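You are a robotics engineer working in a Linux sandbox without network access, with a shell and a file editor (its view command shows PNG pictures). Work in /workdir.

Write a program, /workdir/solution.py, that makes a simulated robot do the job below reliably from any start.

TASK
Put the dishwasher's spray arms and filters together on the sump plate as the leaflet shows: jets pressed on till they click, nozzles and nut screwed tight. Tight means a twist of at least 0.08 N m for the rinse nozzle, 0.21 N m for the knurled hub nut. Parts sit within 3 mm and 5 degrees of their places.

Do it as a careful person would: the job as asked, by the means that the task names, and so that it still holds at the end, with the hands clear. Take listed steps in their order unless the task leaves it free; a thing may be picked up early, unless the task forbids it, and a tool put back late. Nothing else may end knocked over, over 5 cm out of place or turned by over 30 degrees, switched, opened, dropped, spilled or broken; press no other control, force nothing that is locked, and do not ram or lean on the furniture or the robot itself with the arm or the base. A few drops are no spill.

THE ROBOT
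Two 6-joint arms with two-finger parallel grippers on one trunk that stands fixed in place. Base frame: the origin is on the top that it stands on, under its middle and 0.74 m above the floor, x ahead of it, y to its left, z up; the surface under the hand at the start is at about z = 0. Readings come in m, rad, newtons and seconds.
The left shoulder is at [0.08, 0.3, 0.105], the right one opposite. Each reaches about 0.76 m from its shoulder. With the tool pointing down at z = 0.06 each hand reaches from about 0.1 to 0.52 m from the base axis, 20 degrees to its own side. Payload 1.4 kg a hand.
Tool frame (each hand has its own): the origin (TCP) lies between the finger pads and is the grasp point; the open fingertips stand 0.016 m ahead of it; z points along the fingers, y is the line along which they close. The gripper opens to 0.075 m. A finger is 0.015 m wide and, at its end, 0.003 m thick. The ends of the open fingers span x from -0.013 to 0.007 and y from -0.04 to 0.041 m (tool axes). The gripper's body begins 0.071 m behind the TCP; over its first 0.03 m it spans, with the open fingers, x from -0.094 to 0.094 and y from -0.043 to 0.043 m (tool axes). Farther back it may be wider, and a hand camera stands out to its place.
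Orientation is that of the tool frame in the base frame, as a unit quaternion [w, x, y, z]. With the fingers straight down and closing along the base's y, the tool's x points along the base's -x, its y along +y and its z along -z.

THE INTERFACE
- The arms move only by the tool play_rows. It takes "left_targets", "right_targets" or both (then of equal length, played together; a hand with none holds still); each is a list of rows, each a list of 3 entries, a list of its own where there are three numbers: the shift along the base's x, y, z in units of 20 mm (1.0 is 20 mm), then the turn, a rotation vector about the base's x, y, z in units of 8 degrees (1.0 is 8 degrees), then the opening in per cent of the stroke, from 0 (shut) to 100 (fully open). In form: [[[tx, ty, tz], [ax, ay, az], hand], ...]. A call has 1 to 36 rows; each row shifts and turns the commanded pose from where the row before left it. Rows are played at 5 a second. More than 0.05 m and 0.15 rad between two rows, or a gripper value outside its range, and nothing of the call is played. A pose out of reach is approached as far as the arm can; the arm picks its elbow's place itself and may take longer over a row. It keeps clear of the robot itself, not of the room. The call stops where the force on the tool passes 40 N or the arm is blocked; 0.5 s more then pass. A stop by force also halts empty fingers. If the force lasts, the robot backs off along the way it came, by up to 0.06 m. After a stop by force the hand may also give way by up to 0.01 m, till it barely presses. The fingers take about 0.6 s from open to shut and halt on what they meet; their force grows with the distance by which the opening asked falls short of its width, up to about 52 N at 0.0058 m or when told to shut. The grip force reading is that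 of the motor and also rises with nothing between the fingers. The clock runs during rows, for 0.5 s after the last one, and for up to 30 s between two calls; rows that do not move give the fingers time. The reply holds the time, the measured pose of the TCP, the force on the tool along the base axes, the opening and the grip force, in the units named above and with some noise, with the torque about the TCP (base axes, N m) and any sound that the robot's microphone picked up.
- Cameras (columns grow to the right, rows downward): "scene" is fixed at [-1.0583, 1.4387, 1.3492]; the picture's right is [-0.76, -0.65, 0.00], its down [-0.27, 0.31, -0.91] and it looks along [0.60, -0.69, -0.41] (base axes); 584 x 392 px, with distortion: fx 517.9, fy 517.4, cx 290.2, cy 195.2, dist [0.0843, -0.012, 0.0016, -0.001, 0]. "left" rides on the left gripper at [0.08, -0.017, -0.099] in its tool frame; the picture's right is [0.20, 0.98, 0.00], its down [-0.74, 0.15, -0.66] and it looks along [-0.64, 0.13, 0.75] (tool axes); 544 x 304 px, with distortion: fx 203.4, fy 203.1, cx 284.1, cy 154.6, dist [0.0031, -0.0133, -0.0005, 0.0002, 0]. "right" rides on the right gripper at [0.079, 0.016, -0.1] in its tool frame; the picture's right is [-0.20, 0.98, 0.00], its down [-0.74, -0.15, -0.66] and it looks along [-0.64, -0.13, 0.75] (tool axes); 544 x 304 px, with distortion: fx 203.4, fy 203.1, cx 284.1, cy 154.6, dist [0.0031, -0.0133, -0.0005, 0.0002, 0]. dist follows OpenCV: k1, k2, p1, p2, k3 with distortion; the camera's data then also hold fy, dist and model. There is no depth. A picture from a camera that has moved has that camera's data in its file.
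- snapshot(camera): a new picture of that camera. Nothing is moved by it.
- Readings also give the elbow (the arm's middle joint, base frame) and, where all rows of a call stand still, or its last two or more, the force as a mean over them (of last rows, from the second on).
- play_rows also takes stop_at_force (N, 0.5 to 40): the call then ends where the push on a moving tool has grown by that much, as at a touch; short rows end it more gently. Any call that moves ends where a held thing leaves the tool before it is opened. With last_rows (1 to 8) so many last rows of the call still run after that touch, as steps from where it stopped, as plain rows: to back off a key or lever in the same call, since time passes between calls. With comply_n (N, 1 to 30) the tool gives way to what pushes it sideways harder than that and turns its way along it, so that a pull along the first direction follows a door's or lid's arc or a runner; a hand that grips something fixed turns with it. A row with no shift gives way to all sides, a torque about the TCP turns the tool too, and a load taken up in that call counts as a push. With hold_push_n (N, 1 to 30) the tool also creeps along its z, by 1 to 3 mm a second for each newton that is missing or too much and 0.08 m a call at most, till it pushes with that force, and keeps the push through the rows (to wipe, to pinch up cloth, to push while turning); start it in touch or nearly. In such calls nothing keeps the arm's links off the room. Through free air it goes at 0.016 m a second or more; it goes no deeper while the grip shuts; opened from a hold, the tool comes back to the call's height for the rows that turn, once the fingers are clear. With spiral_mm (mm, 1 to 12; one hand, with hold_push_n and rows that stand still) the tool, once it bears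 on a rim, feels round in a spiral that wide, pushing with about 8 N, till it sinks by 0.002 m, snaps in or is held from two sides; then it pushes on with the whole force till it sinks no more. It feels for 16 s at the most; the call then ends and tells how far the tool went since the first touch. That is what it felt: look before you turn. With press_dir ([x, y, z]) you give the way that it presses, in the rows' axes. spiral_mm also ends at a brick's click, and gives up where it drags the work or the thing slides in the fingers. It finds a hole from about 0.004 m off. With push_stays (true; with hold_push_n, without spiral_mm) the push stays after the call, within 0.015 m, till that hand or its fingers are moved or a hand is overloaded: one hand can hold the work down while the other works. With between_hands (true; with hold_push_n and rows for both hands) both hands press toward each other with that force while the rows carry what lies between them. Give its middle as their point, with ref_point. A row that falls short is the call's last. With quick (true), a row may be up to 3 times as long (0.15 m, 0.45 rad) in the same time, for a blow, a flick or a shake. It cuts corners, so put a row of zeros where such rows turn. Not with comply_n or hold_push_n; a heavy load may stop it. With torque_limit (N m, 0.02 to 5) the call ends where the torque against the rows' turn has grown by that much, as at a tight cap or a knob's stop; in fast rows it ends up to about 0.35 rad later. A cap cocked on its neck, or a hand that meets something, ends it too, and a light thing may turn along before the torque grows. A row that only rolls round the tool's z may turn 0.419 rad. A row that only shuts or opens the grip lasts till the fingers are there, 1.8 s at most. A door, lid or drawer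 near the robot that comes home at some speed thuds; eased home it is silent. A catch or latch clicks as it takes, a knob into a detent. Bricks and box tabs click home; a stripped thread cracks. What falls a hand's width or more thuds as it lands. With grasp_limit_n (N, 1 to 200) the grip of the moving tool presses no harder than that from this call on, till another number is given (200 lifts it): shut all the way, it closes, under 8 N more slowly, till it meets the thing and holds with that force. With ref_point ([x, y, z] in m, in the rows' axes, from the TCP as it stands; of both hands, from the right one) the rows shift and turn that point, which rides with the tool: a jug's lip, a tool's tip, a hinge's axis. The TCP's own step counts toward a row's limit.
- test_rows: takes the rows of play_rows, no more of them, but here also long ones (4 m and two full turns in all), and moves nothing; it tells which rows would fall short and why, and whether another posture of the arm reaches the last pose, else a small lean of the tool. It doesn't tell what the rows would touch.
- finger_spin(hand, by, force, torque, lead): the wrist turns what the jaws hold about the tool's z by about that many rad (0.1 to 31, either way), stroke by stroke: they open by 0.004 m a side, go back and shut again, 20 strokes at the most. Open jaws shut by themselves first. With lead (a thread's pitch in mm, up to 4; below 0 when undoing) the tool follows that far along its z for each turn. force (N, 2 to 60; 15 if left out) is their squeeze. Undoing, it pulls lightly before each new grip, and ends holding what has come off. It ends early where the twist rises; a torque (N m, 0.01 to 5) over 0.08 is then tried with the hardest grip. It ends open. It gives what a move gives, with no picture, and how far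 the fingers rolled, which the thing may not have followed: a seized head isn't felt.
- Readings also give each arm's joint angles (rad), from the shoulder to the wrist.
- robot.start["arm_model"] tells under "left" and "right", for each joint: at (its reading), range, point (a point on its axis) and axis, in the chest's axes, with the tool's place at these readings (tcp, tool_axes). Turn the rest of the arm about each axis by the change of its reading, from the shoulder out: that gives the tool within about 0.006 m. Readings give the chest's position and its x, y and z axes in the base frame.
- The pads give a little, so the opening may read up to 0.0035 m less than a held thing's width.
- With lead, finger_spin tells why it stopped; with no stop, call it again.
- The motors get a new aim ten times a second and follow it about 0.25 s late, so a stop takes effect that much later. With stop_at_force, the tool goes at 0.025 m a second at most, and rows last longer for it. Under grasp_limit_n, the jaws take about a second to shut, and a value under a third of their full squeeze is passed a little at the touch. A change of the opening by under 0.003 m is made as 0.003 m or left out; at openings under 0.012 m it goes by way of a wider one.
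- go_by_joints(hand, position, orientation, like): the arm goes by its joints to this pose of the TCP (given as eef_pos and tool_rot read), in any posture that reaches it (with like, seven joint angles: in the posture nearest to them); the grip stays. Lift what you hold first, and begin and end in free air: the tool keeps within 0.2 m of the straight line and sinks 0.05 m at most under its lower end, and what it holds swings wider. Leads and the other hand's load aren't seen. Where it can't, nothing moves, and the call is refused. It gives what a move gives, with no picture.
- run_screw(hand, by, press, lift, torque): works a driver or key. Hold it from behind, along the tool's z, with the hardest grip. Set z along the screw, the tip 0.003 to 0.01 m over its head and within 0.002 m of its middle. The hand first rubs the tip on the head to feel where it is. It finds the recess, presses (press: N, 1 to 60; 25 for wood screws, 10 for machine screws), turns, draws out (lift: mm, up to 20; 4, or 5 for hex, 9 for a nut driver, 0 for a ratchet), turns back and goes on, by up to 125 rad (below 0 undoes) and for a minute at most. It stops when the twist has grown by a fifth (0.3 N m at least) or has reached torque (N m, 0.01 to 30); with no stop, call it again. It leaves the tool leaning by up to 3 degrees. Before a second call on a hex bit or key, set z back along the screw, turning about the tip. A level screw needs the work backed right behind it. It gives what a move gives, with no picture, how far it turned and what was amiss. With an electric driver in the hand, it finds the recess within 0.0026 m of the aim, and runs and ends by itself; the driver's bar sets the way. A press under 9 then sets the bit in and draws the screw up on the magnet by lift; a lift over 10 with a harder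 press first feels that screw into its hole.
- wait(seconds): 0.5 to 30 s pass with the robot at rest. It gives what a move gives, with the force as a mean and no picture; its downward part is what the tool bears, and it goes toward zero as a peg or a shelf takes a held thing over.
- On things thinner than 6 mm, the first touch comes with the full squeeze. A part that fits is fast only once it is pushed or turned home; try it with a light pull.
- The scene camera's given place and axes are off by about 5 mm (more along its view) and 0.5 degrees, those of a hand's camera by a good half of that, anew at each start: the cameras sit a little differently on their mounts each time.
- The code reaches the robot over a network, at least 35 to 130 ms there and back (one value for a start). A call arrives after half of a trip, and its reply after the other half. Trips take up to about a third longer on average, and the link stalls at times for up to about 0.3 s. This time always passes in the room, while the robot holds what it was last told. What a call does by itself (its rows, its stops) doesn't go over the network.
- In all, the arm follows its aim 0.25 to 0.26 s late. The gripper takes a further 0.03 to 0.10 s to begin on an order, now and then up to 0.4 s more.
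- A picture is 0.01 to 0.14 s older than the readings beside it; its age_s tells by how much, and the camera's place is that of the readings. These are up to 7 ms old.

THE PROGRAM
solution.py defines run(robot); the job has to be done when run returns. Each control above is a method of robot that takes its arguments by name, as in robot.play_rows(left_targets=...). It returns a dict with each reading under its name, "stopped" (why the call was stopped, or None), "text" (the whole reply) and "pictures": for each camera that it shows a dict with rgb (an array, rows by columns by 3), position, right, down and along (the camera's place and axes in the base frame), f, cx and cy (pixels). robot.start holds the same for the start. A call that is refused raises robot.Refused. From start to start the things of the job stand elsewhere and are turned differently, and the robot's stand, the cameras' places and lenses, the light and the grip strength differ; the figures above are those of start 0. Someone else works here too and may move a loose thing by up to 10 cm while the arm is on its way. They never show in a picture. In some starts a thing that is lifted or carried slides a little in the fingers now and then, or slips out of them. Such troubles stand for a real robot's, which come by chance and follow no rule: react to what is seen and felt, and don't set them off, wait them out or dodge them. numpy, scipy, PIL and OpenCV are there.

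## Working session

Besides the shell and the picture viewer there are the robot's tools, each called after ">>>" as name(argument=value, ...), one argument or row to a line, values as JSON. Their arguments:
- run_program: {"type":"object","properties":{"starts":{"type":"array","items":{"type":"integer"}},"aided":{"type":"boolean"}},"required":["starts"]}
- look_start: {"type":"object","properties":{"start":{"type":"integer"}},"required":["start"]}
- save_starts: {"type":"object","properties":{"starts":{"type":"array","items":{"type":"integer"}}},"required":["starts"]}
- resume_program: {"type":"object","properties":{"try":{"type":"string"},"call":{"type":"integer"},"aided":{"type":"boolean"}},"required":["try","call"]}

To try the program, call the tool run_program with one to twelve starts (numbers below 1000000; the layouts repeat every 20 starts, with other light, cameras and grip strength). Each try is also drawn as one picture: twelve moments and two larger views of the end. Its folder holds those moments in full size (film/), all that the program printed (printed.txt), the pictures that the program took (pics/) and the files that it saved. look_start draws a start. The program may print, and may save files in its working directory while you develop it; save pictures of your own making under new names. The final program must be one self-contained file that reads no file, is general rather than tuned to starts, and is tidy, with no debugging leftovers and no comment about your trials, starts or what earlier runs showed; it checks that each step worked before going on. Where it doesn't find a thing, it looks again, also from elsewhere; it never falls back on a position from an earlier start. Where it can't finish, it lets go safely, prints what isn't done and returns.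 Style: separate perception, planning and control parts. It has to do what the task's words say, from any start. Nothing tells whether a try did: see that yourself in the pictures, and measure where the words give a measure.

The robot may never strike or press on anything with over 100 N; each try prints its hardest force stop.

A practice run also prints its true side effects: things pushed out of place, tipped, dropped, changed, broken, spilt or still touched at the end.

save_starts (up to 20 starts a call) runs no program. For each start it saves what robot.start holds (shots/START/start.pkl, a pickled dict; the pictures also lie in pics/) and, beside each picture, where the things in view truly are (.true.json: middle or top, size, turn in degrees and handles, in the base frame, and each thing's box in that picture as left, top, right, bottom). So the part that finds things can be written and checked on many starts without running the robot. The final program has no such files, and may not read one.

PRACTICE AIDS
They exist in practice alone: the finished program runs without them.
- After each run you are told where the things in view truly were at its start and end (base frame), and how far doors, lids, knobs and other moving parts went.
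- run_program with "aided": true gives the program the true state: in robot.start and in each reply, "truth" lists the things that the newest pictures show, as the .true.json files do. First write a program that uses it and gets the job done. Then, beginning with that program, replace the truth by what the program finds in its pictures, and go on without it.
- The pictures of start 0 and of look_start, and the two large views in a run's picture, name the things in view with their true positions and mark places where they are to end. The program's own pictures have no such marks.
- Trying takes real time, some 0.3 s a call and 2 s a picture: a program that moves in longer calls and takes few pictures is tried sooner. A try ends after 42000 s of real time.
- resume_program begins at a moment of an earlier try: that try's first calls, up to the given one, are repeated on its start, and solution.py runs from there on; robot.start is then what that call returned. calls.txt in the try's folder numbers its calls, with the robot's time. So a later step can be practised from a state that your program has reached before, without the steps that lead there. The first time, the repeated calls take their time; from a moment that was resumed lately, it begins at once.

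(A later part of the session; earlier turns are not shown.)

View /workdir/runs/028_start18/film.png

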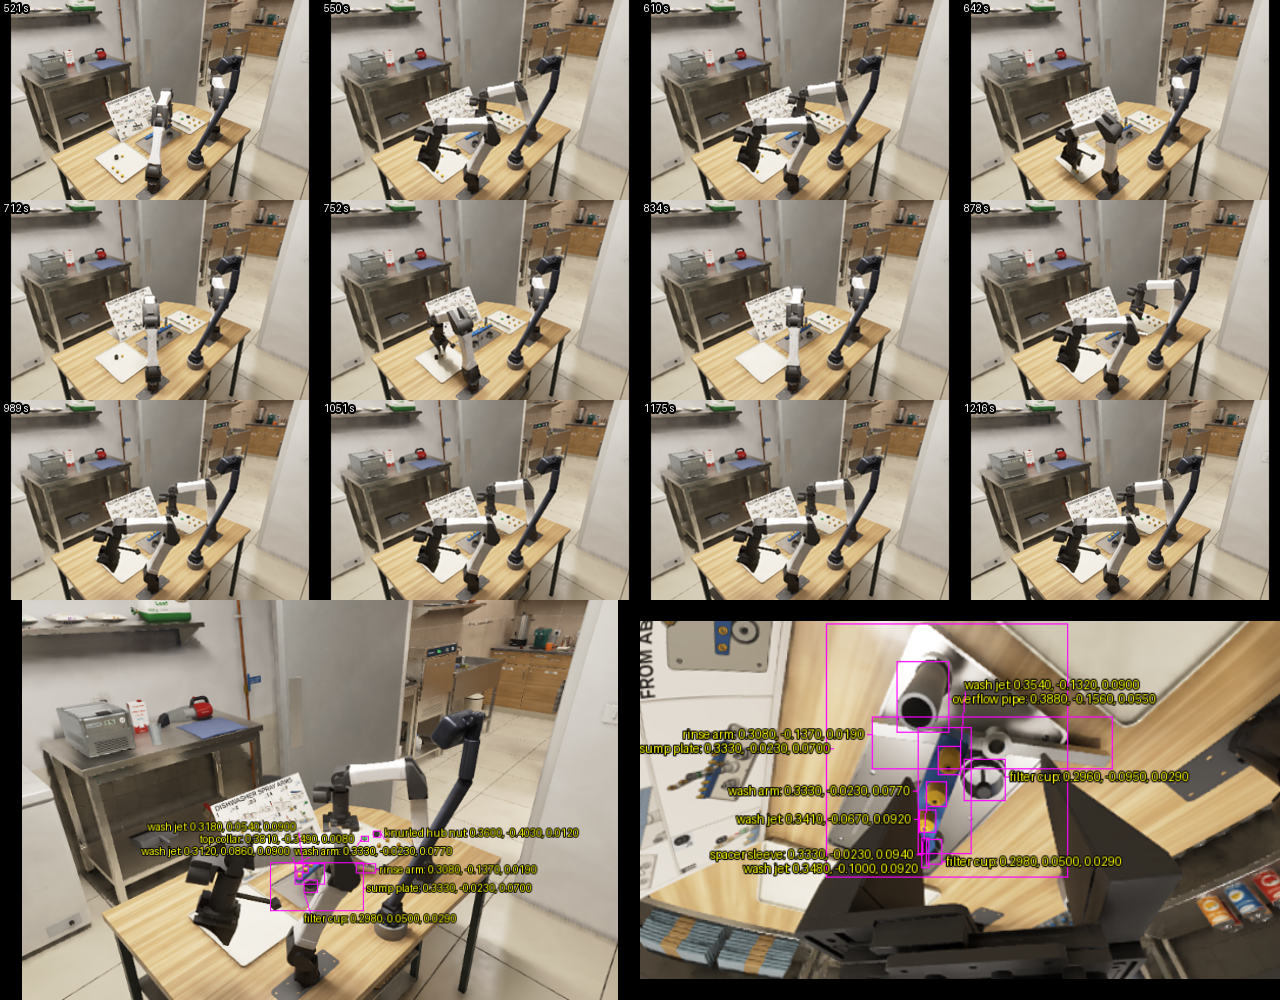

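```bash
cd /workdir && cat src/20_shapes.py; cat tmp/show.py
```

```text
# ======================================================================== shapes of the parts and the hand
# An edge is sampled in rows of six numbers: a point, and the stretch of edge that it stands for.

NO_EDGES = np.zeros((0, 6))


def line_edge(start, end, spacing=2.5):
    start, end = np.asarray(start, float), np.asarray(end, float)
    count = int(np.ceil(length(end - start) / spacing))
    share = (np.arange(count)[:, None] + .5) / count
    return np.hstack([start + (end - start) * share, np.tile((end - start) / count, (count, 1))])


def circle_edge(centre, z, radius):
    count = int(8 + 1.8 * radius)
    angle = (np.arange(count) + .5) * 2 * np.pi / count
    c, s, arc = np.cos(angle), np.sin(angle), 2 * np.pi * radius / count
    return np.c_[centre[0] + radius * c, centre[1] + radius * s, np.full(count, z), -s * arc, c * arc, 0 * c]


def polygon_edge(corners, z, spacing=4., closed=True):
    pairs = zip(corners, np.roll(corners, -1, axis=0)[:None if closed else -1])
    return np.vstack([line_edge([*a, z], [*b, z], spacing) for a, b in pairs])


def rounded_rectangle(half_x, half_y, radius):
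    angles = (np.arange(4)[:, None] + np.linspace(0, 1, 4)) * np.pi / 2
    centres = np.array([[1, 1], [-1, 1], [-1, -1], [1, -1]]) * [half_x - radius, half_y - radius]
    return (centres[:, None] + radius * np.stack([np.cos(angles), np.sin(angles)], -1)).reshape(-1, 2)


class Round:
    """An upright cylinder or cone, perhaps bored through. `shows` names the edges that can be seen."""

    def __init__(self, bottom, top, radius, top_radius=None, bore=0., at=(0, 0), shows='top foot sides bore'):
        self.bottom, self.top, self.radius, self.bore = bottom, top, radius, bore
        self.top_radius = radius if top_radius is None else top_radius
        self.slope = (self.top_radius - radius) / (top - bottom)
        self.at, self.shows_sides = np.array(at, float), 'sides' in shows
        circles = {'top': (top, self.top_radius), 'foot': (bottom, radius), 'bore': (top, bore)}
        self.rims = np.vstack([NO_EDGES] + [circle_edge(at, z, r) for name, (z, r) in circles.items()
                                            if name in shows and r])

    def points(self):
        """Some points all over its side."""
        heights = np.linspace(self.bottom, self.top, int((self.top - self.bottom) / 10) + 2)
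        return np.vstack([circle_edge(self.at, z, self.radius + self.slope * (z - self.bottom))[::2, :3]
                          for z in heights])

    def edges(self, eye):
        away = eye[:2] - self.at
        cosine = (self.radius + self.slope * (eye[2] - self.bottom)) / max(length(away), 1e-6)
        if not self.shows_sides or abs(cosine) >= 1:
            return self.rims
        angles = np.arctan2(away[1], away[0]) + np.array([1, -1]) * np.arccos(cosine)
        return np.vstack([self.rims] + [
            line_edge([*self.at + self.radius * way, self.bottom], [*self.at + self.top_radius * way, self.top])
            for way in np.c_[np.cos(angles), np.sin(angles)]])

    def _crossing(self, eye, rays, radius, slope):
        """Where the rays enter and leave an endless cone, in shares of their length."""
        away, width, growth = eye[:2] - self.at, radius + slope * (eye[2] - self.bottom), slope * rays[:, 2]
        a = rays[:, 0] ** 2 + rays[:, 1] ** 2 - growth ** 2 + 1e-9
        b = rays[:, :2] @ away - width * growth
        square = b * b - a * (away @ away - width ** 2)
        root = np.sqrt(np.maximum(square, 0))
        first, second = (-b - root) / a, (-b + root) / a
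        enter = np.where((a > 0) | (growth > 0), first, -np.inf)
        leave = np.where((a > 0) | (growth <= 0), second, np.inf)
        return np.where(square > 0, enter, np.inf), leave

    def hides(self, eye, rays, skin=0.25):
        ends = (np.array([[self.bottom + skin / 5], [self.top - skin / 5]]) - eye[2]) / (rays[:, 2] + 1e-9)
        enter, leave = self._crossing(eye, rays, self.radius - skin, self.slope)
        enter, leave = np.maximum(enter, ends.min(0)).clip(0), np.minimum(leave, ends.max(0)).clip(None, 1)
        hidden = leave > enter
        if self.bore:
            bore_enter, bore_leave = self._crossing(eye, rays, self.bore + skin, 0)
            hidden &= (bore_enter > enter) | (bore_leave < leave)
        return hidden

    def distance(self, points):
        z, out = points[..., 2], length(points[..., :2] - self.at)
        side = out - self.radius - self.slope * (z.clip(self.bottom, self.top) - self.bottom)
        if self.bore:
            side = np.maximum(side, self.bore - out)
        return np.maximum(side, np.maximum(self.bottom - z, z - self.top))


class Block:
    """The convex solid around some corners, with those of its edges that can be seen."""

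    def __init__(self, corners, *edges):
        self.corners = np.array(corners, float)
        planes = np.unique(np.round(ConvexHull(self.corners).equations, 5), axis=0)
        self.normals, self.offsets = planes[:, :3], planes[:, 3]
        self.lines = np.vstack([NO_EDGES, *edges])

    @classmethod
    def prism(cls, polygon, bottom, top, *edges):
        return cls([(x, y, z) for x, y in polygon for z in (bottom, top)], *edges)

    def points(self):
        return np.vstack([self.corners, self.lines[::2, :3]])

    def edges(self, eye):
        return self.lines

    def hides(self, eye, rays, skin=0.1):
        towards = rays @ self.normals.T + 1e-9
        share = -(self.offsets + skin + self.normals @ eye) / towards
        enter, leave = np.where(towards < 0, share, 0).max(1), np.where(towards > 0, share, 1).min(1)
        return leave.clip(None, 1) > enter.clip(0)

    def distance(self, points):
        return (points @ self.normals.T + self.offsets).max(-1)


class Shape:
    """A kind of thing. Its origin is the middle of its underside; a long thing lies along x."""

    def __init__(self, name, colour, solids, patch, period=0.):
        self.name, self.colour, self.solids = name, colour, solids
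        self.patch = np.array(patch, float)     # points that show its colour
        self.period = period                    # the turn after which it looks the same; 0 if it is round
        self.points = np.vstack([solid.points() for solid in solids])
        self.reach, self.height = length(self.points[:, :2]).max(), self.points[:, 2].max()
        self.box = self.points.min(0), self.points.max(0)

    def lying(self, tilt):
        """The pose at which it lies so tilted on a level floor, with its middle over the origin."""
        where = pose(rotation([tilt, 0, 0])) @ pose(place=-self.height / 2 * UP)
        return pose(place=-transform(where, self.points)[:, 2].min() * UP) @ where if tilt else np.eye(4)

    def edges(self, eye):
        return np.vstack([solid.edges(eye) for solid in self.solids])

    def hides(self, eye, rays, **skin):
        return np.any([solid.hides(eye, rays, **skin) for solid in self.solids], axis=0)

    def distance(self, points):
        """The distance of points from the shape; far from it, a lower bound."""
        result = length(points - points.clip(*self.box))
        near = result < 25
        result[near] = np.min([solid.distance(points[near]) for solid in self.solids], axis=0)
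        return result


def ring_points(radius, z):
    return circle_edge((0, 0), z, radius)[::3, :3]


def ring_shape(name, colour, radius, bore, height):
    return Shape(name, colour, [Round(.5, height - .5, radius, bore=bore)], ring_points((radius + bore) / 2, height))


def spray_arm_shape(name, colour, hub, bore, foot, height, reach, widths, studs, stud_radius, stud_top):
    solids = [Round(foot, height, hub, bore=bore)]
    root = np.sqrt(hub ** 2 - widths[0] ** 2)
    for side in (1, -1):
        blade = side * np.array([(root, -widths[0]), (reach, -widths[1]), (reach, widths[1]), (root, widths[0])])
        solids.append(Block.prism(blade, foot, height, *(polygon_edge(blade, z, closed=False) for z in (foot, height))))
        solids += [Round(height, stud_top, stud_radius, at=(side * x, 0), shows='top sides') for x in studs]
    patch = [(side * x, 0, height / 2) for side in (1, -1) for x in np.linspace(hub + 5, reach - 8, 8)]
    return Shape(name, colour, solids, patch, np.pi)


def plate_shape():
    outline = rounded_rectangle(84.3, 159.7, 8)
    solids = [Block.prism(outline, 0, PLATE_FLOOR, polygon_edge(outline, .4, 5), polygon_edge(outline, 10.6, 5)),
              Round(PLATE_FLOOR, 26.1, 15.8, bore=12.9, at=SOCKET),
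              Round(PLATE_FLOOR, 13.1, 25.2, shows='foot sides'), Round(13.1, 23.6, 25.2, 16.8, shows='sides'),
              Round(23.6, 51.6, 16.8, shows='top sides'), Round(51.6, SPINDLE_STEP, 6.9),
              Round(SPINDLE_STEP, SPINDLE_TOP, 3.85, shows='top sides')]
    for seat in SEATS:
        solids += [Round(PLATE_FLOOR, 20, 26.3, bore=23.5, at=seat, shows='foot sides bore'),
                   Round(0, PLATE_FLOOR + .3, 19.2, at=seat, shows='top')]
    return Shape('sump plate', 'grey', solids, rounded_rectangle(70, 145, 40) @ np.eye(2, 3) + 8 * UP, 2 * np.pi)


def tray_shape():
    outline = rounded_rectangle(145.7, 113.3, 12)
    solids = [Block.prism(outline, 0, TRAY_FLOOR - .1, polygon_edge(outline, .4, 6), polygon_edge(outline, 9.5, 6))]
    return Shape('tray', 'grey', solids, rounded_rectangle(130, 98, 60) @ np.eye(2, 3) + 4 * UP, np.pi)


def nozzle_shape():
    corners = 9.8 * np.array([(np.cos(a), np.sin(a)) for a in np.arange(6) * np.pi / 3])
    edges = [polygon_edge(corners, z, 2) for z in (.4, 11)] + [line_edge([*c, .4], [*c, 11]) for c in corners]
    solids = [Block.prism(corners, .4, 11, *edges), Round(11, 17, 8.8, 3.4, shows='top sides')]
    return Shape('rinse nozzle', 'golden', solids, ring_points(6, 8), np.pi / 3)


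TRAY_FLOOR, PLATE_FLOOR, SPINDLE_STEP, SPINDLE_TOP = 4., 7., 121., 138.8
SEATS, SOCKET = ((-35.5, 72.2), (-35.5, -72.2)), (58., -132.3)
JET_STUDS, NOZZLE_STUDS = (45., 78., 111.), (58., 106.3)

PLATE, TRAY, NOZZLE = plate_shape(), tray_shape(), nozzle_shape()
BUSH = ring_shape('bearing bush', 'white', 15.8, 7.4, 12)
SLEEVE = ring_shape('spacer sleeve', 'dark', 12.6, 7.2, 24)
COLLAR = ring_shape('top collar', 'green', 13.55, 3.9, 8)
NUT = ring_shape('knurled hub nut', 'dark', 15.25, 3.8, 16)
PIPE = Shape('overflow pipe', 'dark', [Round(.4, 92.6, 11.6, bore=8.4)], [z * UP for z in range(10, 85, 8)])
JET = Shape('wash jet', 'golden', [Round(.4, 12.7, 7.85), Round(12.7, 17, 7.85, 3.7, bore=1.5, shows='sides bore')],
            ring_points(5, 8))
CUP = Shape('filter cup', 'grey', [Round(.4, 25.8, 22.4, 21.6, bore=21, shows='top foot sides'), Round(0, 1, 21, shows=''),
                                   Round(32.3, 41, 7.7)], ring_points(16, 15))
WASH_ARM = spray_arm_shape('wash arm', 'blue', 19.8, 7.6, 1.7, 17.6, 124.4, (15.5, 10.6), JET_STUDS, 3.8, 25.3)
RINSE_ARM = spray_arm_shape('rinse arm', 'grey', 14.7, 7.9, .3, 13.7, 117.5, (6.3, 6.3), NOZZLE_STUDS, 2.3, 21.4)

FLOORS = {TRAY: TRAY_FLOOR, PLATE: PLATE_FLOOR}
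SPRAY_ARMS = WASH_ARM, RINSE_ARM


def resting_tilts(shape):
    """A part that has fallen stands or lies on its side; a cup or a nozzle can also rest on its shoulder."""
    return np.array([0, 90, 132][:3 if shape in (CUP, NOZZLE) else 2]) * DEG


# Room that the hands keep out of. The leaflet's is given from the middle between the two trays.
SHOULDER = Shape('shoulder', None, [Round(0, 160, 66)], [])
LEAFLET = Shape('leaflet', None, [Block([(x, y, z) for x, z in ((146, 0), (258, 280), (330, 0)) for y in (-212, 212)])], [])
UNSEEN = Shape('what is not yet seen', None, [Block.prism([(x, y) for x in (170, 600) for y in (-half, half)], 0, top)
                                              for half, top in ((700, 98), (230, 142))], [])

FINGERTIP = 14.     # how far the fingers reach beyond the tool's origin


def hand_shapes(side, gap):
    """The hand in the tool frame: as its own camera sees it, and with that camera."""
    solids = []
    for near in (True, False):
        shoulder = (24.8, -54.8) if near else (22.7, -49.5)
        mirror = np.array([1, 1 if near == (side == 'right') else -1, 1])
        root, knee, waist, tip, tip_in, tip_back, waist_in, waist_back, root_back, *rest = mirror * (np.array([
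            (7, shoulder[0], -68), (7, *shoulder), (7, 7.26, -12.7), (7, 2.52, FINGERTIP), (7, -.22, FINGERTIP),
            (-6.3, -.22, FINGERTIP), (6.1, 1, -12.7), (-29.4, 1.05, -12.7), (-77.1, 3.68, -68),
            (-6.3, 2.3, FINGERTIP), (-29.4, 6, -12.7), (-77.1, 23, -68), (6, 2.5, -68)]) + [0, gap / 2, 0])
        seen = [line_edge(a + (b - a) * .08, a + (b - a) * share) for a, b, share in
                ((knee, waist, .92), (waist, tip, .92), (tip, tip_in, .92), (tip_in, tip_back, .92),
                 (tip_back, root_back, .56))]
        solids += [Block([waist, tip, tip_in, tip_back, waist_in, waist_back, *rest[:2]], *seen),
                   Block([root, knee, waist, waist_in, waist_back, root_back, *rest[1:]])]
    half = max(54, gap / 2 + 26)
    solids.append(Block.prism([(-94, -half), (7.5, -half), (7.5, half), (-94, half)], -130, -66))
    lens = [(x, y * (1 if side == 'right' else -1), z) for y in (-9, 41)
            for x, z in ((98, -83), (62, -113), (114, -102), (78, -132))]
    return Shape('hand', 'dark', solids, []), Shape('hand', 'dark', solids + [Block(lens)], [])
"""show.py run start scale crop(x0,y0,x1,y1|all) calls... : pictures with the estimated things drawn"""
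import sys; sys.path.insert(0,'/workdir/dev')
from dbg import *
import glob,os
def pictures(run,s):
    d='/workdir/runs/%03d_start%d'%(run,s); log=pickle.load(open(d+'/log.pkl','rb')); looks={l[0]:l for l in pickle.load(open(d+'/looks.pkl','rb'))}
    first=int(open(d+'/first.txt').read()) if os.path.exists(d+'/first.txt') else 0
    files=sorted((f for f in glob.glob(d+'/pics/*.png') if '/000_' not in f and 'scene' not in f),key=lambda f:int(os.path.basename(f).split('_')[0]))
    snaps=[i for i,x in enumerate(log) if x[0]=='snapshot']; files=dict(zip(snaps[::-1],files[::-1]))
    def get(c):
        n,k,r=log[c-first]; return Picture({**r['pictures'][k['camera']],'rgb':cv2.imread(files[c-first])[:,:,::-1]}),looks.get(c),r
    return get,[i+first for i in snaps]
ALL={**SH,'tray':TRAY}
def draw(pic,look,s,crop,edges=True):
    im=cv2.resize(pic.rgb[:,:,::-1].astype('u1'),None,fx=s,fy=s,interpolation=cv2.INTER_CUBIC)
    if look and edges:
        _,side,cam,tool,gap,things=look
        sc=[(ALL[n],p) for n,p,f,se in things]+[(hand_shapes(side,gap)[0],tool)]
        for x in sc:
            si=Sight(pic,cam,*x,[o for o in sc if o is not x and o[0] is not TRAY])
            for p in pic.project(si.points): cv2.circle(im,tuple(np.round(((p+.5)*s-.5)*16).astype(int)),12,(0,0,255),-1,cv2.LINE_AA,4)
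    if crop: im=im[int(crop[1]*s):int(crop[3]*s),int(crop[0]*s):int(crop[2]*s)]
    return im[::-1,::-1].copy()
if __name__=='__main__':
    run,st,s=int(sys.argv[1]),int(sys.argv[2]),float(sys.argv[3]); crop=None if sys.argv[4]=='all' else eval(sys.argv[4])
    get,snaps=pictures(run,st); ims=[]
    for a in sys.argv[5:]:
        c=int(a.rstrip('r')); c=min(x for x in snaps if x>=c); pic,look,r=get(c); im=draw(pic,look,s,crop,not a.endswith('r'))
        cv2.putText(im,str(c),(3,14),0,.5,(0,255,255),1); ims.append(im)
    cols=max(1,min(len(ims),1400//ims[0].shape[1])); ims+=[0*ims[0]]*(-len(ims)%cols)
    cv2.imwrite('/workdir/tmp/g.png',np.vstack([np.hstack(ims[i:i+cols]) for i in range(0,len(ims),cols)]))
```

```bash
cd /workdir && grep -il "slipped\|leaves the tool\|left the tool\|thud" runs/*/trace.txt runs/*/printed.txt 2>/dev/null; grep -i -h -B3 -A3 "TROUBLE.*\(slip\|left the\|lost\)" runs/*/trace.txt | cut -c1-220 | head -70; cat src/70_control.py
```

```text
runs/021_start0/trace.txt
runs/021_start1/trace.txt
runs/022_start2/trace.txt
runs/022_start7/trace.txt
runs/022_start8/trace.txt
runs/024_start16/trace.txt
runs/024_start3/trace.txt
runs/022_start2/printed.txt
runs/022_start7/printed.txt
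runs/022_start8/printed.txt
runs/024_start16/printed.txt
runs/024_start3/printed.txt
runs/027_start118/printed.txt
[42 119s]  plan right cost 3.3 lean 5 take -2 fit 55 from [ 441. -386.    4.]
[51 129s]  took ['0.51/0.98', '0.50/0.98', 'grip'] gap 14.9 fit 0.53 in hand [ 3.4  -0.21 44.17]
[53 135s]   robot: ['heard: thud', 'stopped in row 18 (right hand): the held thing left the tool; the commanded pose is now the measured one']
[53 135s]   TROUBLE in go : the right arm stopped in row 18 (right hand): the held thing left the tool; the commanded pose is now the measured one
[67 161s] identify 4 views: filter cup MISSING
[75 180s] identify 3 views: filter cup MISSING
[82 192s] identify 3 views: filter cup MISSING
--
[458 682s]  plan right cost 4.6 lean 15 take -1 fit 33 from [ 346. -266.    4.]
[467 692s]  took ['0.41/0.79', '0.44/0.81', 'grip'] gap 28.3 fit 0.44 in hand [ 2.91  0.02 16.72]
[468 694s]   robot: ['stopped in row 4 (right hand): the held thing left the tool; the commanded pose is now the measured one']
[468 694s]   TROUBLE in follow : the right arm stopped in row 4 (right hand): the held thing left the tool; the commanded pose is now the measured one
[481 716s] identify 4 views: arm(341,-264)
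[481 716s] STEP 12 rinse arm cpu 114
[481 716s]  plan right cost 4.3 lean 15 take -1 fit 33 from [ 342. -264.    4.]
--
[160 281s]  plan left cost 5.1 lean 20 take -1 fit -89 from [351. 279.   3.]
[168 291s]  took ['0.49/0.74', '0.47/0.74', 'grip'] gap 37.4 fit 0.44 in hand [ 4.03 -0.23 16.35]
[169 293s]   robot: ['stopped in row 4 (left hand): the held thing left the tool; the commanded pose is now the measured one']
[169 293s]   TROUBLE in follow : the left arm stopped in row 4 (left hand): the held thing left the tool; the commanded pose is now the measured one
[182 313s] identify 4 views: arm(348,278)
[182 313s] STEP 4 wash arm cpu 79
[182 313s]  plan left cost 4.9 lean 20 take -3 fit -89 from [349. 279.   4.]
--
[447 672s]  plan right cost 4.8 lean 15 take 1 fit 40 swing 0 from [ 353. -246.    4.]
[455 681s]  took ['0.39/0.82', '0.36/0.82', 'grip'] gap 28.2 fit 0.39 in hand [ 3.13 -0.22 18.1 ]
[457 685s]   robot: ['stopped in row 3 (right hand): the held thing left the tool; the commanded pose is now the measured one']
[457 685s]   TROUBLE in go : the right arm stopped in row 3 (right hand): the held thing left the tool; the commanded pose is now the measured one
[470 708s] identify 4 views: arm(348,-249)
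[470 708s] STEP 12 rinse arm cpu 110
[470 708s]  plan right cost 5.3 lean 25 take 0 fit 40 swing 0 from [ 348. -249.    4.]
--
[805 1186s]   TROUBLE in follow : the right arm cannot reach far enough
[805 1186s] STEP 15 rinse nozzle cpu 138
[806 1190s]   robot: ['right hand out of reach, approached as far as the arm can: row 3 (row 3: joint 4 at its end (1 is at the shoulder); short by 0.012 m and 0.035 rad)', 'stopped in row 4 (right hand): the held thing 
[806 1190s]   TROUBLE in go : the right arm stopped in row 4 (right hand): the held thing left the tool; the commanded pose is now the measured one
[806 1190s] STEP 15 rinse nozzle cpu 140
[807 1196s]  plan left cost 4.2 lean 35 take 31 fit -29 swing 60 from [426.  41. 115.]
[810 1203s]   spray scan False 0.07/0.09 3.3 -> 0.13/0.06 44.0 (true [332. -11.] z[ 97. 139.] yaw -1.0 tilt 5)


# ======================================================================== control

class Link:
    """The robot's interface. Every reading that comes back is passed on to the scene."""

    def __init__(self, robot, scene):
        self.robot, self.scene, self.reply, self.clicks = robot, scene, None, 0
        self._take(robot.start)

    def _take(self, reply):
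        self.reply = reply
        self.clicks += ('heard: snap' in reply['text']) - ('heard: pop' in reply['text'])
        for side, hand in self.scene.hands.items():
            hand.follow(hand.kinematics.read(reply, side), 1000 * reply[side + '_finger_gap'])

    def play(self, side, rows, **options):
        """Plays rows on one arm, and returns why they were cut short, if they were."""
        try:
            self._take(self.robot.play_rows(**{side + '_targets': rows}, **options))
        except self.robot.Refused as refusal:
            return 'was refused: %s' % refusal
        return self.reply['stopped']

    def picture(self, side):
        return Picture(self.robot.snapshot(camera=side)['pictures'][side])


class Snug(Trouble):
    """A turn ended early because the twist against it rose."""


class Friction:
    """Learns how far each joint trails its command, and how far the command lies from where it is thought to."""

    def __init__(self):
        self.lags = np.array([4.5, 7, 6, 4, 4, 4]) / 1000
        self.covariance = np.diag(np.r_[spread(2, .3), np.full(6, 1.5e-3)] ** 2)

    def expect(self, posture, commands):
        """Where the joints come to rest, and which way each last slid."""
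        ways = np.zeros(6)
        for command in commands:
            reached = posture.clip(command - self.lags, command + self.lags)
            ways, posture = np.where(reached == posture, ways, np.sign(reached - posture)), reached
        return posture, ways

    def doubt(self, deviation):
        self.covariance += np.diag(np.r_[deviation, np.full(6, 1.5e-4)] ** 2)

    def learn(self, jacobian, ways, miss):
        """Takes in by how much the joints missed, and returns the error of the commanded pose."""
        rows = np.hstack([np.linalg.inv(jacobian), -np.diag(ways)]) * np.abs(ways)[:, None]
        expected = rows @ self.covariance @ rows.T + np.eye(6) * 1.8e-3 ** 2
        surprise = max(1, (miss * np.abs(ways)) @ np.linalg.solve(expected, miss * np.abs(ways)) / 16)
        gain = self.covariance @ rows.T @ np.linalg.inv(expected) / surprise
        self.covariance -= gain @ rows @ self.covariance
        change = gain @ miss
        self.lags = (self.lags + change[6:]).clip(.001, .016)
        return change[:3], change[3:6]


class Arm:
    """Moves one soft arm, leading each joint by as much as its friction holds it back."""

    STIFFNESS = np.array([80, 80, 80, 10, 10, 10]) * 1000     # in newton millimetres a radian
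    STROKE = 75.

    def __init__(self, link, side):
        self.link, self.side, self.hand = link, side, link.scene.hands[side]
        self.kinematics, self.friction = self.hand.kinematics, Friction()
        self.command, self.opening = self.kinematics.tool(self.posture), self.STROKE

    @property
    def posture(self):
        return self.hand.joints.posture

    @property
    def tool(self):
        return self.hand.tool.pose()

    @property
    def twist(self):
        """The torque against turning clockwise about the upright axis, in newton metres."""
        return self.link.reply[self.side + '_torque'][2]

    def _send(self, commands, **options):
        """Plays a row, or as many as it takes, for each commanded pose."""
        rows = []
        for command in commands:
            shift, turn = difference(command, self.command)
            count = int(max(length(shift) / 48, length(turn) / .145)) + 1
            rows += count * [[(shift / count / 20).tolist(), (turn / count / (8 * DEG)).tolist(),
                              self.opening / self.STROKE * 100]]
            self.command = command
        for first in range(0, len(rows), 36):
            stop = self.link.play(self.side, rows[first:first + 36], **options)
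            if stop:
                self.command = self.kinematics.tool(self.posture)
                self.friction.doubt(spread(3, .5))
                raise (Snug if 'torque grew' in stop else Trouble)('the %s arm %s' % (self.side, stop))
        for metres, radians in re.findall(r'short by ([\d.]+) m and ([\d.]+) rad', self.link.reply['text'])[-1:]:
            shift, turn = difference(self.kinematics.tool(self.posture), self.command)
            self.command = moved(self.command, shift * (float(metres) > .001), turn * (float(radians) > .01))
            self.friction.doubt(spread(3, 1))

    def play(self, postures, free=True, **options):
        """Commands these postures, and returns how far the tool ends from where friction alone would leave it."""
        expected, ways = self.friction.expect(self.posture, postures)
        self.friction.doubt(spread(1, .1) * np.sqrt(.02 + length(expected - self.posture)))
        self._send(list(self.kinematics.tool(np.array(postures))), **options)
        reached = self.kinematics.tool(self.posture)
        if free:
            jacobian = self.kinematics.jacobian(self.posture, reached[:3, 3])
            self.command = moved(self.command, *self.friction.learn(jacobian, ways, self.posture - expected))
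        return reached[:3, 3] - self.kinematics.tool(expected)[:3, 3]

    def _led(self, posture, start):
        return posture + self.friction.lags * np.clip((posture - start) / .0015, -1, 1)

    def travel(self, postures, stride=35.):
        """Passes through the postures and eases into the last."""
        commands = [self.posture]
        for posture in postures:
            start, end = commands[-1], self._led(posture, commands[-1])
            tools = self.kinematics.tool(np.linspace(start, end, 9))
            shift = length(np.diff(tools[:, :3, 3], axis=0)).max() * 8
            turn = length(rotation_vector(tools[1:, :3, :3] @ np.swapaxes(tools[:-1, :3, :3], 1, 2))).max() * 8
            commands += list(np.linspace(start, end, int(max(shift / stride, turn / .125)) + 2)[1:])
        last, before = commands.pop(), commands[-1]
        self.play(commands[1:] + [before + share * (last - before) for share in (.65, .92, 1)])

    def posture_for(self, goal, near):
        """The readings for a goal, or for nearly that pose if it lies just beyond a joint's limit."""
        posture, margin = self.hand.posture_for(goal, near)
        if margin < -4 * DEG:
            raise Trouble('the %s arm cannot reach far enough' % self.side)
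        return posture.clip(*(self.kinematics.limits + np.array([.6, -.6]) * DEG).T)

    def follow(self, goals, force=0., free=False, **options):
        """Takes the tool through these poses, a row for each, while its pads push down with the force."""
        postures = [self.posture] + [self.posture_for(goal, self.posture) for goal in goals]
        commands = []
        for i, posture in enumerate(postures[1:]):
            true = posture + self.hand.joints.offsets
            jacobian = self.kinematics.jacobian(true, transform(self.kinematics.tool(true), PAD))
            commands.append(self._led(posture, postures[max(0, i - 2)]) - force * jacobian[2] / self.STIFFNESS)
        return self.play(commands + commands[-1:], free, **options)

    def glide(self, goal, stride=8., free=True, **options):
        """Moves the tool straight to the goal; returns the miss as `play` does."""
        start = self.tool
        shift, turn = difference(goal, start)
        shares = np.linspace(0, 1, int(max(length(shift) / stride, length(turn) / .1)) + 2)[1:]
        return self.follow([moved(start, share * shift, share * turn) for share in shares], free=free, **options)

    def settle(self, goal, tolerance=.4, tries=6, free=True):
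        """Brings the pads to within the tolerance of the goal, sideways, and about twice that in height."""
        for _ in range(tries):
            miss = transform(self.tool, PAD) - transform(goal, PAD)
            if length(miss * [1, 1, .4]) < tolerance and length(difference(goal, self.tool)[1]) < 1.5 * tolerance * DEG:
                break
            self.glide(goal, free=free)

    def open(self, gap):
        self.opening = min(gap, self.STROKE)
        self._send([self.command] * 2)

    def shut(self):
        self.opening = 0.
        self._send([self.command] * 3)

    def relax(self):
        """Stops pressing on whatever the tool touches."""
        self.play([self.posture] * 2, free=False)

    def lift(self, height):
        """Rises straight up by the height, or by as much of it as the arm can reach."""
        goals = np.array([shifted(self.tool, share * height * UP) for share in (1, .8, .6, .4, .2)])
        margins = self.hand.posture_for(goals, np.tile(self.posture, (len(goals), 1)))[1]
        for goal in goals[margins > -2 * DEG][:1]:
            self.glide(goal, 12., free=False)
```

```bash
cd /workdir && cat dev/dbg.py && cat src/40_scene.py
```

```text
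import sys; sys.path.insert(0,'/workdir/dev'); sys.path.insert(0,'/workdir/tmp')
import pickle, time
from sol import *
np.set_printoptions(suppress=True,linewidth=200,precision=2)
SH={s.name:s for s in (PLATE,CUP,PIPE,BUSH,WASH_ARM,SLEEVE,RINSE_ARM,COLLAR,NUT,JET,NOZZLE)}
def overlay(scene,pic,hand,things=None,s=3,crop=None):
    im=cv2.resize(pic.rgb[:,:,::-1].astype('u1'),None,fx=s,fy=s,interpolation=cv2.INTER_CUBIC)
    for t,si in scene._sights(pic,hand,scene.things if things is None else things,np.zeros(scene.size)).items():
        for p in pic.project(si.points): cv2.circle(im,tuple(np.round(((p+.5)*s-.5)*16).astype(int)),12,(0,0,255),-1,cv2.LINE_AA,4)
    if crop: im=im[crop[1]*s:crop[3]*s,crop[0]*s:crop[2]*s]
    return im
def truth_pose(t):
    c=np.array(t['centre'])*1e3; s=SH[t['name']]
    return upright(c[0],c[1],t['foot_top_z'][0]*1e3,np.radians(t['yaw']+(90 if s is PLATE else 0)))
def feed(scene,r):
    for h,H in scene.hands.items(): H.follow(H.kinematics.read(r,h),1e3*r[h+'_finger_gap'])
class Rec:
    def __init__(s,robot):
        s.robot=robot; s.start=robot.start; s.log=[('start',{},s.strip(robot.start))]; s.Refused=robot.Refused
    def strip(s,r):
        r=dict(r); r['pictures']={k:{a:b for a,b in v.items() if a!='rgb'} for k,v in r.get('pictures',{}).items()}; return r
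    def __getattr__(s,n):
        def f(**k):
            r=getattr(s.robot,n)(**k); s.log.append((n,k,s.strip(r))); return r
        return f
    def save(s): pickle.dump(s.log,open('log.pkl','wb'))
def load_log(run,start=None):
    import glob
    d=glob.glob(f'/workdir/runs/{int(run):03d}_start'+('*' if start is None else str(start)))[0]; log=pickle.load(open(d+'/log.pkl','rb'))
    files=sorted(f for f in glob.glob(d+'/pics/*.png') if '/000_' not in f); k=0
    snaps=[x for x in log[1:] if x[2]['pictures']]; files=[f for f in files if 'scene' not in f]
    for h,p in log[0][2]['pictures'].items(): p['file']=f'{d}/pics/000_{h}.png'
    for x,f in zip(snaps[::-1],files[::-1]):
        for h,p in x[2]['pictures'].items(): p['file']=f; assert h in f,(h,f)
    return log
def with_rgb(r):
    r=dict(r); r['pictures']={h:{**p,'rgb':cv2.imread(p['file'])[:,:,::-1]} for h,p in r['pictures'].items()}; return r
def all_truth(n):
    import json,glob
    return json.load(open(f'/workdir/shots/{n}/pics/000_scene.true.json'))['things']
def union_truth(n):
    import json
    out=[]
    for c in ('scene','left','right'):
        for t in json.load(open(f'/workdir/shots/{n%20}/pics/000_{c}.true.json'))['things']:
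            if t['name'] in SH and not any(u['name']==t['name'] and np.allclose(u['centre'],t['centre'],atol=.004) for u in out): out.append(t)
    return out
def truth_scene(sc,n):
    for t in union_truth(n):
        s=SH[t['name']]; sc.things.append(Thing(sc,s,None,truth_pose(t),spread((1,1,.2),(.1,.1,1 if s.period else .01))))
    for t in sc.things:
        if t.shape is PLATE: return t
def seats_of(plate,wash,rinse):
    S=[Seat(CUP,plate,upright(*a,PLATE_FLOOR),13) for a in SEATS]+[Seat(PIPE,plate,upright(*SOCKET,PLATE_FLOOR),20)]
    def ring(s,z,yaw=0): return Seat(s,plate,upright(0,0,z,yaw),SPINDLE_TOP-z)
    S+=[ring(BUSH,52),ring(WASH_ARM,64,90*DEG)]
    S+=[Seat(JET,wash,upright(k*x,0,17),8) for k in (1,-1) for x in JET_STUDS]
    S+=[ring(SLEEVE,81),ring(RINSE_ARM,105,35*DEG)]
    S+=[Seat(NOZZLE,rinse,upright(k*x,0,14),8) for k in (1,-1) for x in NOZZLE_STUDS]
    return S+[ring(COLLAR,121),ring(NUT,129)]
def tell(job,thing,ref=None):
    """estimate vs truth of the nearest thing of that name in the last reply"""
    T=[t for t in job.link.robot.log[-1][2].get('truth',[]) if t['name']==thing.shape.name]
    if not T: return 'no truth'
    t=min(T,key=lambda t:length(np.array(t['centre'][:2])*1e3-thing.place[:2]))
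    return 'true %s z%s yaw %s tilt %s'%(np.array(t['centre'][:2])*1e3,np.array(t['foot_top_z'])*1e3,t['yaw'],t['tilt'])
def sounds(r):
    known=('t:','left_','right_','chest','head','left joints','right joints')
    return [l for l in r['text'].split('\n') if not l.startswith(known)]
import sol as _sol
_G={id(v):k for k,v in vars(_sol).items() if isinstance(v,(Shape,))}
class _P(pickle.Pickler):
    def persistent_id(s,o):
        if isinstance(o,Rec): return 'rec'
        if isinstance(o,Shape): return _G.get(id(o))
def save_state(state,rec,name=None):
    n=rec.first+len(rec.log)-1
    _P(open('state_%d.pkl'%n,'wb')).dump(state); return n
def load_state(run,n,rec,start='*'):
    import glob
    class U(pickle.Unpickler):
        def persistent_load(s,k): return rec if k=='rec' else getattr(_sol,k)
    if rec: rec.first=n
    return U(open(glob.glob('/workdir/runs/%03d_start%s/state_%d.pkl'%(run,start,n))[0],'rb')).load()
Rec.first=0
def trace_looks():
    look0=Job.look
    def look(job,arm,*a,**k):
        p=look0(job,arm,*a,**k); rec=job.link.robot; sc=job.scene
        cv2.imwrite('o%03d.jpg'%(rec.first+len(rec.log)-1),overlay(sc,p,arm.hand,sc.things+[arm.hand.fingers],2)[::-1,::-1]); return p
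    Job.look=look
def replay(run,start=None):
    """yields (index,name,args,reply,picture or None)"""
    import glob,os
    d=glob.glob('/workdir/runs/%03d_start%s'%(run,'*' if start is None else start))[0]; log=pickle.load(open(d+'/log.pkl','rb'))
    files=sorted((f for f in glob.glob(d+'/pics/*.png') if '/000_' not in f and 'scene' not in f),key=lambda f:int(os.path.basename(f).split('_')[0]))
    n=sum(x[0]=='snapshot' for x in log); files=iter(files[len(files)-n:])
    for i,(name,k,r) in enumerate(log):
        yield i,name,k,r,(Picture({**r['pictures'][k['camera']],'rgb':cv2.imread(next(files))[:,:,::-1]}) if name=='snapshot' else None)
def tray_truth(n):
    T=union_truth(n); out={}
    for side,nom,ref in (('left',(350,290),(450,345)),('right',(350,-330),(445,-335))):
        c=[t for t in T if t['name']=='filter cup' and (t['centre'][1]>0)==(side=='left')][0]
        out[side]=np.array(c['centre'][:2])*1e3+(rotation([0,0,np.radians(c['yaw']+90)])[:2,:2]@(np.array(nom)-ref))
    return out
def first_scene(run,s):
    import glob
    d=glob.glob('/workdir/runs/%03d_start%d'%(run,s))[0]; st=pickle.load(open(d+'/log.pkl','rb'))[0][2]
    st['pictures']={h:{**p,'rgb':cv2.imread(f'{d}/pics/000_{h}.png')[:,:,::-1]} for h,p in st['pictures'].items()}
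    sc=Scene(st); feed(sc,st)
    for h,H in sc.hands.items(): sc.observe(Picture(st['pictures'][h]),H,[H.fingers])
    return sc


# ======================================================================== perception: the scene

def spread(shift, turn):
    """Six standard deviations: of a shift (one number or three), and of a turn in degrees (likewise)."""
    return np.r_[np.broadcast_to(shift, 3), np.broadcast_to(turn, 3) * DEG]


class Frame:
    """A pose within a parent frame, whose six errors are part of the scene's Kalman filter."""

    def __init__(self, scene, parent, local, deviation):
        self.parent, self.local, self.index = parent, local, scene.enrol(self, deviation)

    def own_pose(self, error):
        return self.local @ twist(error)

    def own_twists(self):
        return adjoint(self.pose())

    def absorb(self, error):
        self.local = self.own_pose(error)

    def pose(self, errors=None):
        """The pose in the base frame, or what it would be with these corrections."""
        own = self.own_pose(np.zeros(6) if errors is None else errors[self.index])
        return own if self.parent is None else self.parent.pose(errors) @ own

    def twists(self, size):
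        """How each error of the scene moves this frame, as twists in the base frame."""
        result = np.zeros((6, size)) if self.parent is None else self.parent.twists(size)
        result[:, self.index] += self.own_twists()
        return result

    def rides_on(self, frame):
        return self is frame or (self.parent is not None and self.parent.rides_on(frame))

    @property
    def place(self):
        return self.pose()[:3, 3]


class Joints(Frame):
    """The tool as the joint readings place it; its errors are the readings' offsets."""

    def __init__(self, scene, parent, kinematics):
        super().__init__(scene, parent, None, np.array([.5, .7, .7, 2.2, 2.2, 2.2]) * DEG)
        self.kinematics, self.posture, self.offsets = kinematics, kinematics.home, np.zeros(6)

    def own_pose(self, error):
        return self.kinematics.tool(self.posture + self.offsets + error)

    def own_twists(self):
        return adjoint(self.parent.pose()) @ self.kinematics.jacobian(self.posture + self.offsets, np.zeros(3))

    def absorb(self, error):
        self.offsets = self.offsets + error


class Thing(Frame):
    def __init__(self, scene, shape, parent=None):
        super().__init__(scene, parent, np.eye(4), spread(.01, .01))
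        self.shape = shape
        self.fit, self.seen = 1., 0.    # how well it matched the last picture, and what share of it was in view


class Hand:
    """Where an arm's tool and camera truly are, given its readings."""

    WANDER = spread(.8, .25)    # the error that changes from posture to posture

    def __init__(self, scene, start, side):
        self.scene, self.side, self.kinematics = scene, side, Kinematics(start, side)
        self.base = Frame(scene, None, np.eye(4), spread(15, (.5, .9, .3)))
        self.joints = Joints(scene, self.base, self.kinematics)
        self.flange = Frame(scene, self.joints, np.eye(4), spread((1, 1, 2), .1))
        self.tool = Frame(scene, self.flange, np.eye(4), self.WANDER)
        mount = inverse(self.kinematics.home_tool) @ Picture(start['pictures'][side]).read_pose
        self.camera = Frame(scene, self.tool, pose(place=-2 * UP) @ mount, spread(2.5, .25))
        self.gap = 1000 * start[side + '_finger_gap']
        self.fingers = Thing(scene, hand_shapes(side, self.gap)[0], self.tool)
        scene.constrain(self.tool, None, spread(3, 90))

    def follow(self, posture, gap):
        """Takes in a new reading."""
        travel = length(posture - self.joints.posture)
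        if travel > 3e-4:
            kept = np.exp(-(travel + .015) / .6)
            self.tool.local = twist(kept * untwist(self.tool.local))
            self.scene.loosen(self.tool, np.sqrt(1 - kept ** 2) * self.WANDER, kept)
        self.joints.posture = posture
        if abs(gap - self.gap) > .3:
            self.gap, self.fingers.shape = gap, hand_shapes(self.side, gap)[0]

    def tool_at(self, posture):
        """The tool's true pose at these readings."""
        return (self.base.local @ self.kinematics.tool(posture + self.joints.offsets)
                @ self.flange.local @ self.tool.local)

    def posture_for(self, goal, near=None):
        """The readings at which the tool truly is at the goal, and their margin to the joints' limits."""
        goal = inverse(self.base.local) @ goal @ inverse(self.flange.local @ self.tool.local)
        posture, found = self.kinematics.solve(goal, None if near is None else near + self.joints.offsets)
        posture = posture - self.joints.offsets
        return posture, np.where(found, self.kinematics.margin(posture), -1.)


class Sight:
    """The edges of one thing that a camera should see."""

    def __init__(self, picture, camera, shape, where, screens):
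        edges = shape.edges(transform(inverse(where), camera[:3, 3]))
        relative = inverse(camera) @ where
        points = transform(relative, edges[:, :3])
        pixels = picture.project(points)
        stretch = picture.project(points + .1 * edges[:, 3:] @ relative[:3, :3].T) - pixels
        visible = ~shape.hides(*self.rays(camera, where, transform(where, edges[:, :3])))
        whole = max(visible.sum(), 1)
        visible &= picture.contains(pixels) & (length(points[:, :2]) < 1.6 * points[:, 2]) & (length(stretch) > .01)
        for other, there in screens:
            if visible.any():
                eye, rays = self.rays(camera, there, transform(where, edges[visible, :3]))
                if length(np.cross(rays / length(rays)[:, None], eye)).min() < np.hypot(other.reach, other.height):
                    visible[visible] = ~other.hides(eye, rays, skin=-1. if other.name == 'hand' else 0.)
        self.share = visible.sum() / whole
        self.own_points, self.points = edges[visible, :3], points[visible]
        self.normals = stretch[visible, ::-1] * [1, -1] / length(stretch[visible])[:, None]
        self.weights = np.minimum(length(stretch[visible]) * 10 / 3, 1)

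    @staticmethod
    def rays(camera, where, points):
        eye = transform(inverse(where), camera[:3, 3])
        return eye, transform(inverse(where), points) - eye

    def gradients(self, picture, points):
        """How far a twist of the thing, in the camera's frame, moves each edge along its normal."""
        pixels = picture.project(points)
        slopes = np.einsum('kni,ni->nk', picture.project(points + .01 * np.eye(3)[:, None]) - pixels, self.normals) * 100
        return np.c_[slopes, np.cross(points, slopes)]

    def match(self, picture, points):
        return self.weights @ picture.support(picture.project(points), self.normals, 0) / max(self.weights.sum(), 4)


def best_shift(picture, points, normals, weights, twists, scales, random):
    """Searches a normal distribution for the motion of the points that best lays them on the picture's edges.

    One standard deviation of each unknown gives each point a twist, and moves it by about `scales` pixels.
    """
    moves = (twists[:, :3] + np.cross(twists[:, 3:], points[:, :, None], axis=1)).transpose(2, 0, 1)

    def scores(trials, level):
        pixels = picture.project(points + np.tensordot(trials, moves, 1))
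        return picture.support(pixels, normals, level) @ weights - (trials ** 2).sum(-1) / 4

    effort = np.clip(np.log(np.prod(np.maximum(scales, 1))) / 5, .25, 1.5)
    trials = 1.3 * random.standard_normal((int(1500 * effort), len(scales)))
    trials = trials[np.argsort(-scores(trials, 1 + int(length(scales) > 12)))]
    for step, level, keep in ((3, 1, 48), (2, 1, 36), (1.4, 1, 24), (1.4, 1, 16), (1, 0, 12), (.7, 0, 6), (.5, 0, 4)):
        trials = trials[:int(np.ceil(keep * effort)), None]
        tries = random.standard_normal((len(trials), int(100 / keep ** .5), len(scales)))
        tries *= np.minimum(step / scales, .6) * (random.random(tries.shape) < 2.5 / len(scales))
        trials = np.concatenate([trials, trials + tries], axis=1)
        score = scores(trials, level)
        trials = trials[np.arange(len(trials)), score.argmax(1)][np.argsort(-score.max(1))]
    return trials[0]


class Scene:
    """A Kalman filter over the poses of all things and the errors of both arms."""

    def __init__(self, start):
        self.frames, self.things, self.covariance = [], [], np.zeros((0, 0))
        self.random = np.random.default_rng(0)
        self.hands = {side: Hand(self, start, side) for side in ('left', 'right')}

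    @property
    def size(self):
        return len(self.covariance)

    def remember(self):
        """The present state, for `recall` to return to."""
        return self.covariance.copy(), list(self.things), [(frame, dict(vars(frame))) for frame in self.frames]

    def recall(self, memory):
        covariance, things, states = memory
        self.covariance, self.things, self.frames = covariance.copy(), list(things), [frame for frame, _ in states]
        for frame, state in states:
            vars(frame).update(state)

    def enrol(self, frame, deviation):
        index = slice(self.size, self.size + 6)
        self.covariance = np.pad(self.covariance, (0, 6))
        self.covariance[index, index] = np.diag(deviation ** 2)
        self.frames.append(frame)
        return index

    def stand(self, thing, where, deviation, seen_from):
        """Takes a thing to stand here, as it was seen from a frame whose own place is less certain."""
        self.put(thing, None, where, deviation * [0, 0, 1, 1, 1, 0] + spread((40, 40, 0), (0, 0, 20)))
        self.constrain(thing, seen_from, deviation + spread((0, 0, 99), (99, 99, 0)))
        if thing not in self.things:
            self.things.append(thing)

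    def lose(self, thing):
        """The thing is not where it was thought to be; that place is kept as the first to search."""
        self.reparent(thing, None)
        self.things.remove(thing)

    def loosen(self, frame, deviation, kept=1., axes=np.eye(4)):
        """Makes a frame's pose less certain, as when it may have moved along and about these axes of its own."""
        self.covariance[frame.index] *= kept
        self.covariance[:, frame.index] *= kept
        self.covariance[frame.index, frame.index] += (adjoint(axes) * deviation) @ (adjoint(axes) * deviation).T

    def relative_twists(self, frame, reference):
        twists = frame.twists(self.size) - (0 if reference is None else reference.twists(self.size))
        return adjoint(inverse(frame.pose())) @ twists

    def constrain(self, frame, reference, deviation, miss=np.zeros(6)):
        """Takes in that a frame's pose relative to another is off by `miss`, give or take the deviation."""
        rows = self.relative_twists(frame, reference)
        gain = self.covariance @ rows.T @ np.linalg.inv(rows @ self.covariance @ rows.T + np.diag(deviation ** 2))
        self.covariance = self.covariance - gain @ rows @ self.covariance
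        self._correct(gain @ miss)

    def reparent(self, thing, parent):
        """From now on the thing moves with another frame."""
        change = np.eye(self.size)
        change[thing.index] = self.relative_twists(thing, parent)
        self.covariance = change @ self.covariance @ change.T
        thing.local = thing.pose() if parent is None else inverse(parent.pose()) @ thing.pose()
        thing.parent = parent

    def put(self, thing, parent, local, deviation):
        """Forgets where the thing was, and takes it to be here."""
        thing.parent, thing.local = parent, local
        self.loosen(thing, deviation, kept=0.)

    def _correct(self, errors):
        for frame in self.frames:
            frame.absorb(errors[frame.index])

    def floor(self, points):
        """The points, set down on the table, a tray or the plate."""
        result = np.asarray(points) * [1., 1, 0]
        for thing in self.things:
            if thing.shape in FLOORS:
                inside = np.abs(transform(inverse(thing.pose()), result)) < thing.shape.box[1]
                result[..., 2] += FLOORS[thing.shape] * inside[..., :2].all(-1)
        return result

    def _sights(self, picture, hand, things, errors):
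        camera = hand.camera.pose(errors)
        screens = {thing: (thing.shape, thing.pose(errors))
                   for thing in self.things + [hand.fingers for hand in self.hands.values()]}
        sights = {}
        for thing in things:
            others = [screen for other, screen in screens.items() if other is not thing and other.shape is not TRAY]
            sight = Sight(picture, camera, *screens[thing], others)
            if sight.weights.sum() > 3:
                sights[thing] = sight
        return sights

    def _align(self, picture, sights, twists):
        """Coarse corrections, sought along the few directions in which the picture may differ most."""
        values, vectors = np.linalg.eigh(self.covariance)
        root = vectors * np.sqrt(values.clip(0))
        effect = np.zeros((self.size, self.size))
        for thing, sight in sights.items():
            rows = sight.gradients(picture, sight.points) * np.sqrt(sight.weights / sight.weights.sum())[:, None]
            effect += (twists[thing] @ root).T @ (rows.T @ rows) @ twists[thing] @ root
        values, vectors = np.linalg.eigh(effect / np.sqrt(max(len(sights), 1)))
        large = np.flatnonzero(values > .12)[-10:]
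        if values[-1] < .4:
            return np.zeros(self.size)
        modes, scales = root @ vectors[:, large], np.sqrt(values[large])
        samples = []
        for thing, sight in sights.items():
            every = slice(0, None, 1 + len(sight.points) // (900 // (len(sights) + 5)))
            weights = sight.weights[every] * 4 * np.sqrt(sight.weights.sum()) / sight.weights[every].sum()
            samples.append((sight.points[every], sight.normals[every], weights,
                            np.repeat([twists[thing] @ modes], len(weights), axis=0)))
        return modes @ best_shift(picture, *map(np.concatenate, zip(*samples)), scales, self.random)

    def _refine(self, picture, hand, sights, twists, errors):
        """Fine corrections, their covariance, and how well each thing then matches."""
        for reach in (3, 2.5, 2, 2, 1.5, 1.5):
            information, pull, fits = np.zeros((self.size, self.size)), np.zeros(self.size), {}
            camera = inverse(hand.camera.pose(errors))
            for thing, sight in sights.items():
                points = transform(camera @ thing.pose(errors), sight.own_points)
                offsets, strength = picture.nearest_edges(picture.project(points), sight.normals, reach)
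                weights = sight.weights * np.minimum(strength / 10, 1) ** 2 / (1 + (3 * offsets / reach) ** 2) ** 2
                fits[thing] = sight.match(picture, points)
                trust = np.clip(fits[thing] / .15 - .7, 0 if reach < 2.5 else .5, 1)
                weights *= trust * min(1, 2 / np.sqrt(weights.sum() + 1e-9)) / .3 ** 2
                rows = sight.gradients(picture, points)
                information += twists[thing].T @ (rows.T @ (rows * weights[:, None])) @ twists[thing]
                pull += twists[thing].T @ (rows.T @ (weights * offsets))
            covariance = np.linalg.solve(np.eye(self.size) + self.covariance @ information, self.covariance)
            errors = covariance @ (pull + information @ errors)
        return errors, (covariance + covariance.T) / 2, fits

    def observe(self, picture, hand, attempts=1):
        """Fits the things to a picture from this hand, and notes on each how well it matched."""
        things = self.things + [hand.fingers]
        expected = self._sights(picture, hand, things, None)
        to_camera, camera_twists = adjoint(inverse(hand.camera.pose())), hand.camera.twists(self.size)
        twists = {thing: to_camera @ (thing.twists(self.size) - camera_twists) for thing in things}
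        results = []
        for _ in range(attempts):
            errors = self._align(picture, expected, twists)
            sights = self._sights(picture, hand, things, errors) if errors.any() else expected
            errors, covariance, fits = self._refine(picture, hand, sights, twists, errors)
            merit = sum(fit * np.sqrt(sights[thing].weights.sum()) for thing, fit in fits.items())
            results.append((merit, errors, covariance, fits, sights))
        _, errors, self.covariance, fits, sights = max(results, key=lambda result: result[0])
        self._correct(errors)
        for thing in things:
            thing.fit, thing.seen = (fits[thing], sights[thing].share) if thing in sights else (thing.fit, 0.)

    def reconsider(self, picture, hand, thing, deviation, axes=np.eye(4)):
        """Takes a thing to have moved within the deviation, if it then matches the picture clearly better."""
        before, fit = self.remember(), thing.fit
        self.loosen(thing, deviation, axes=axes)
        self.observe(picture, hand, attempts=3)
        if thing.fit < max(fit + .07, .22):
            self.recall(before)
```

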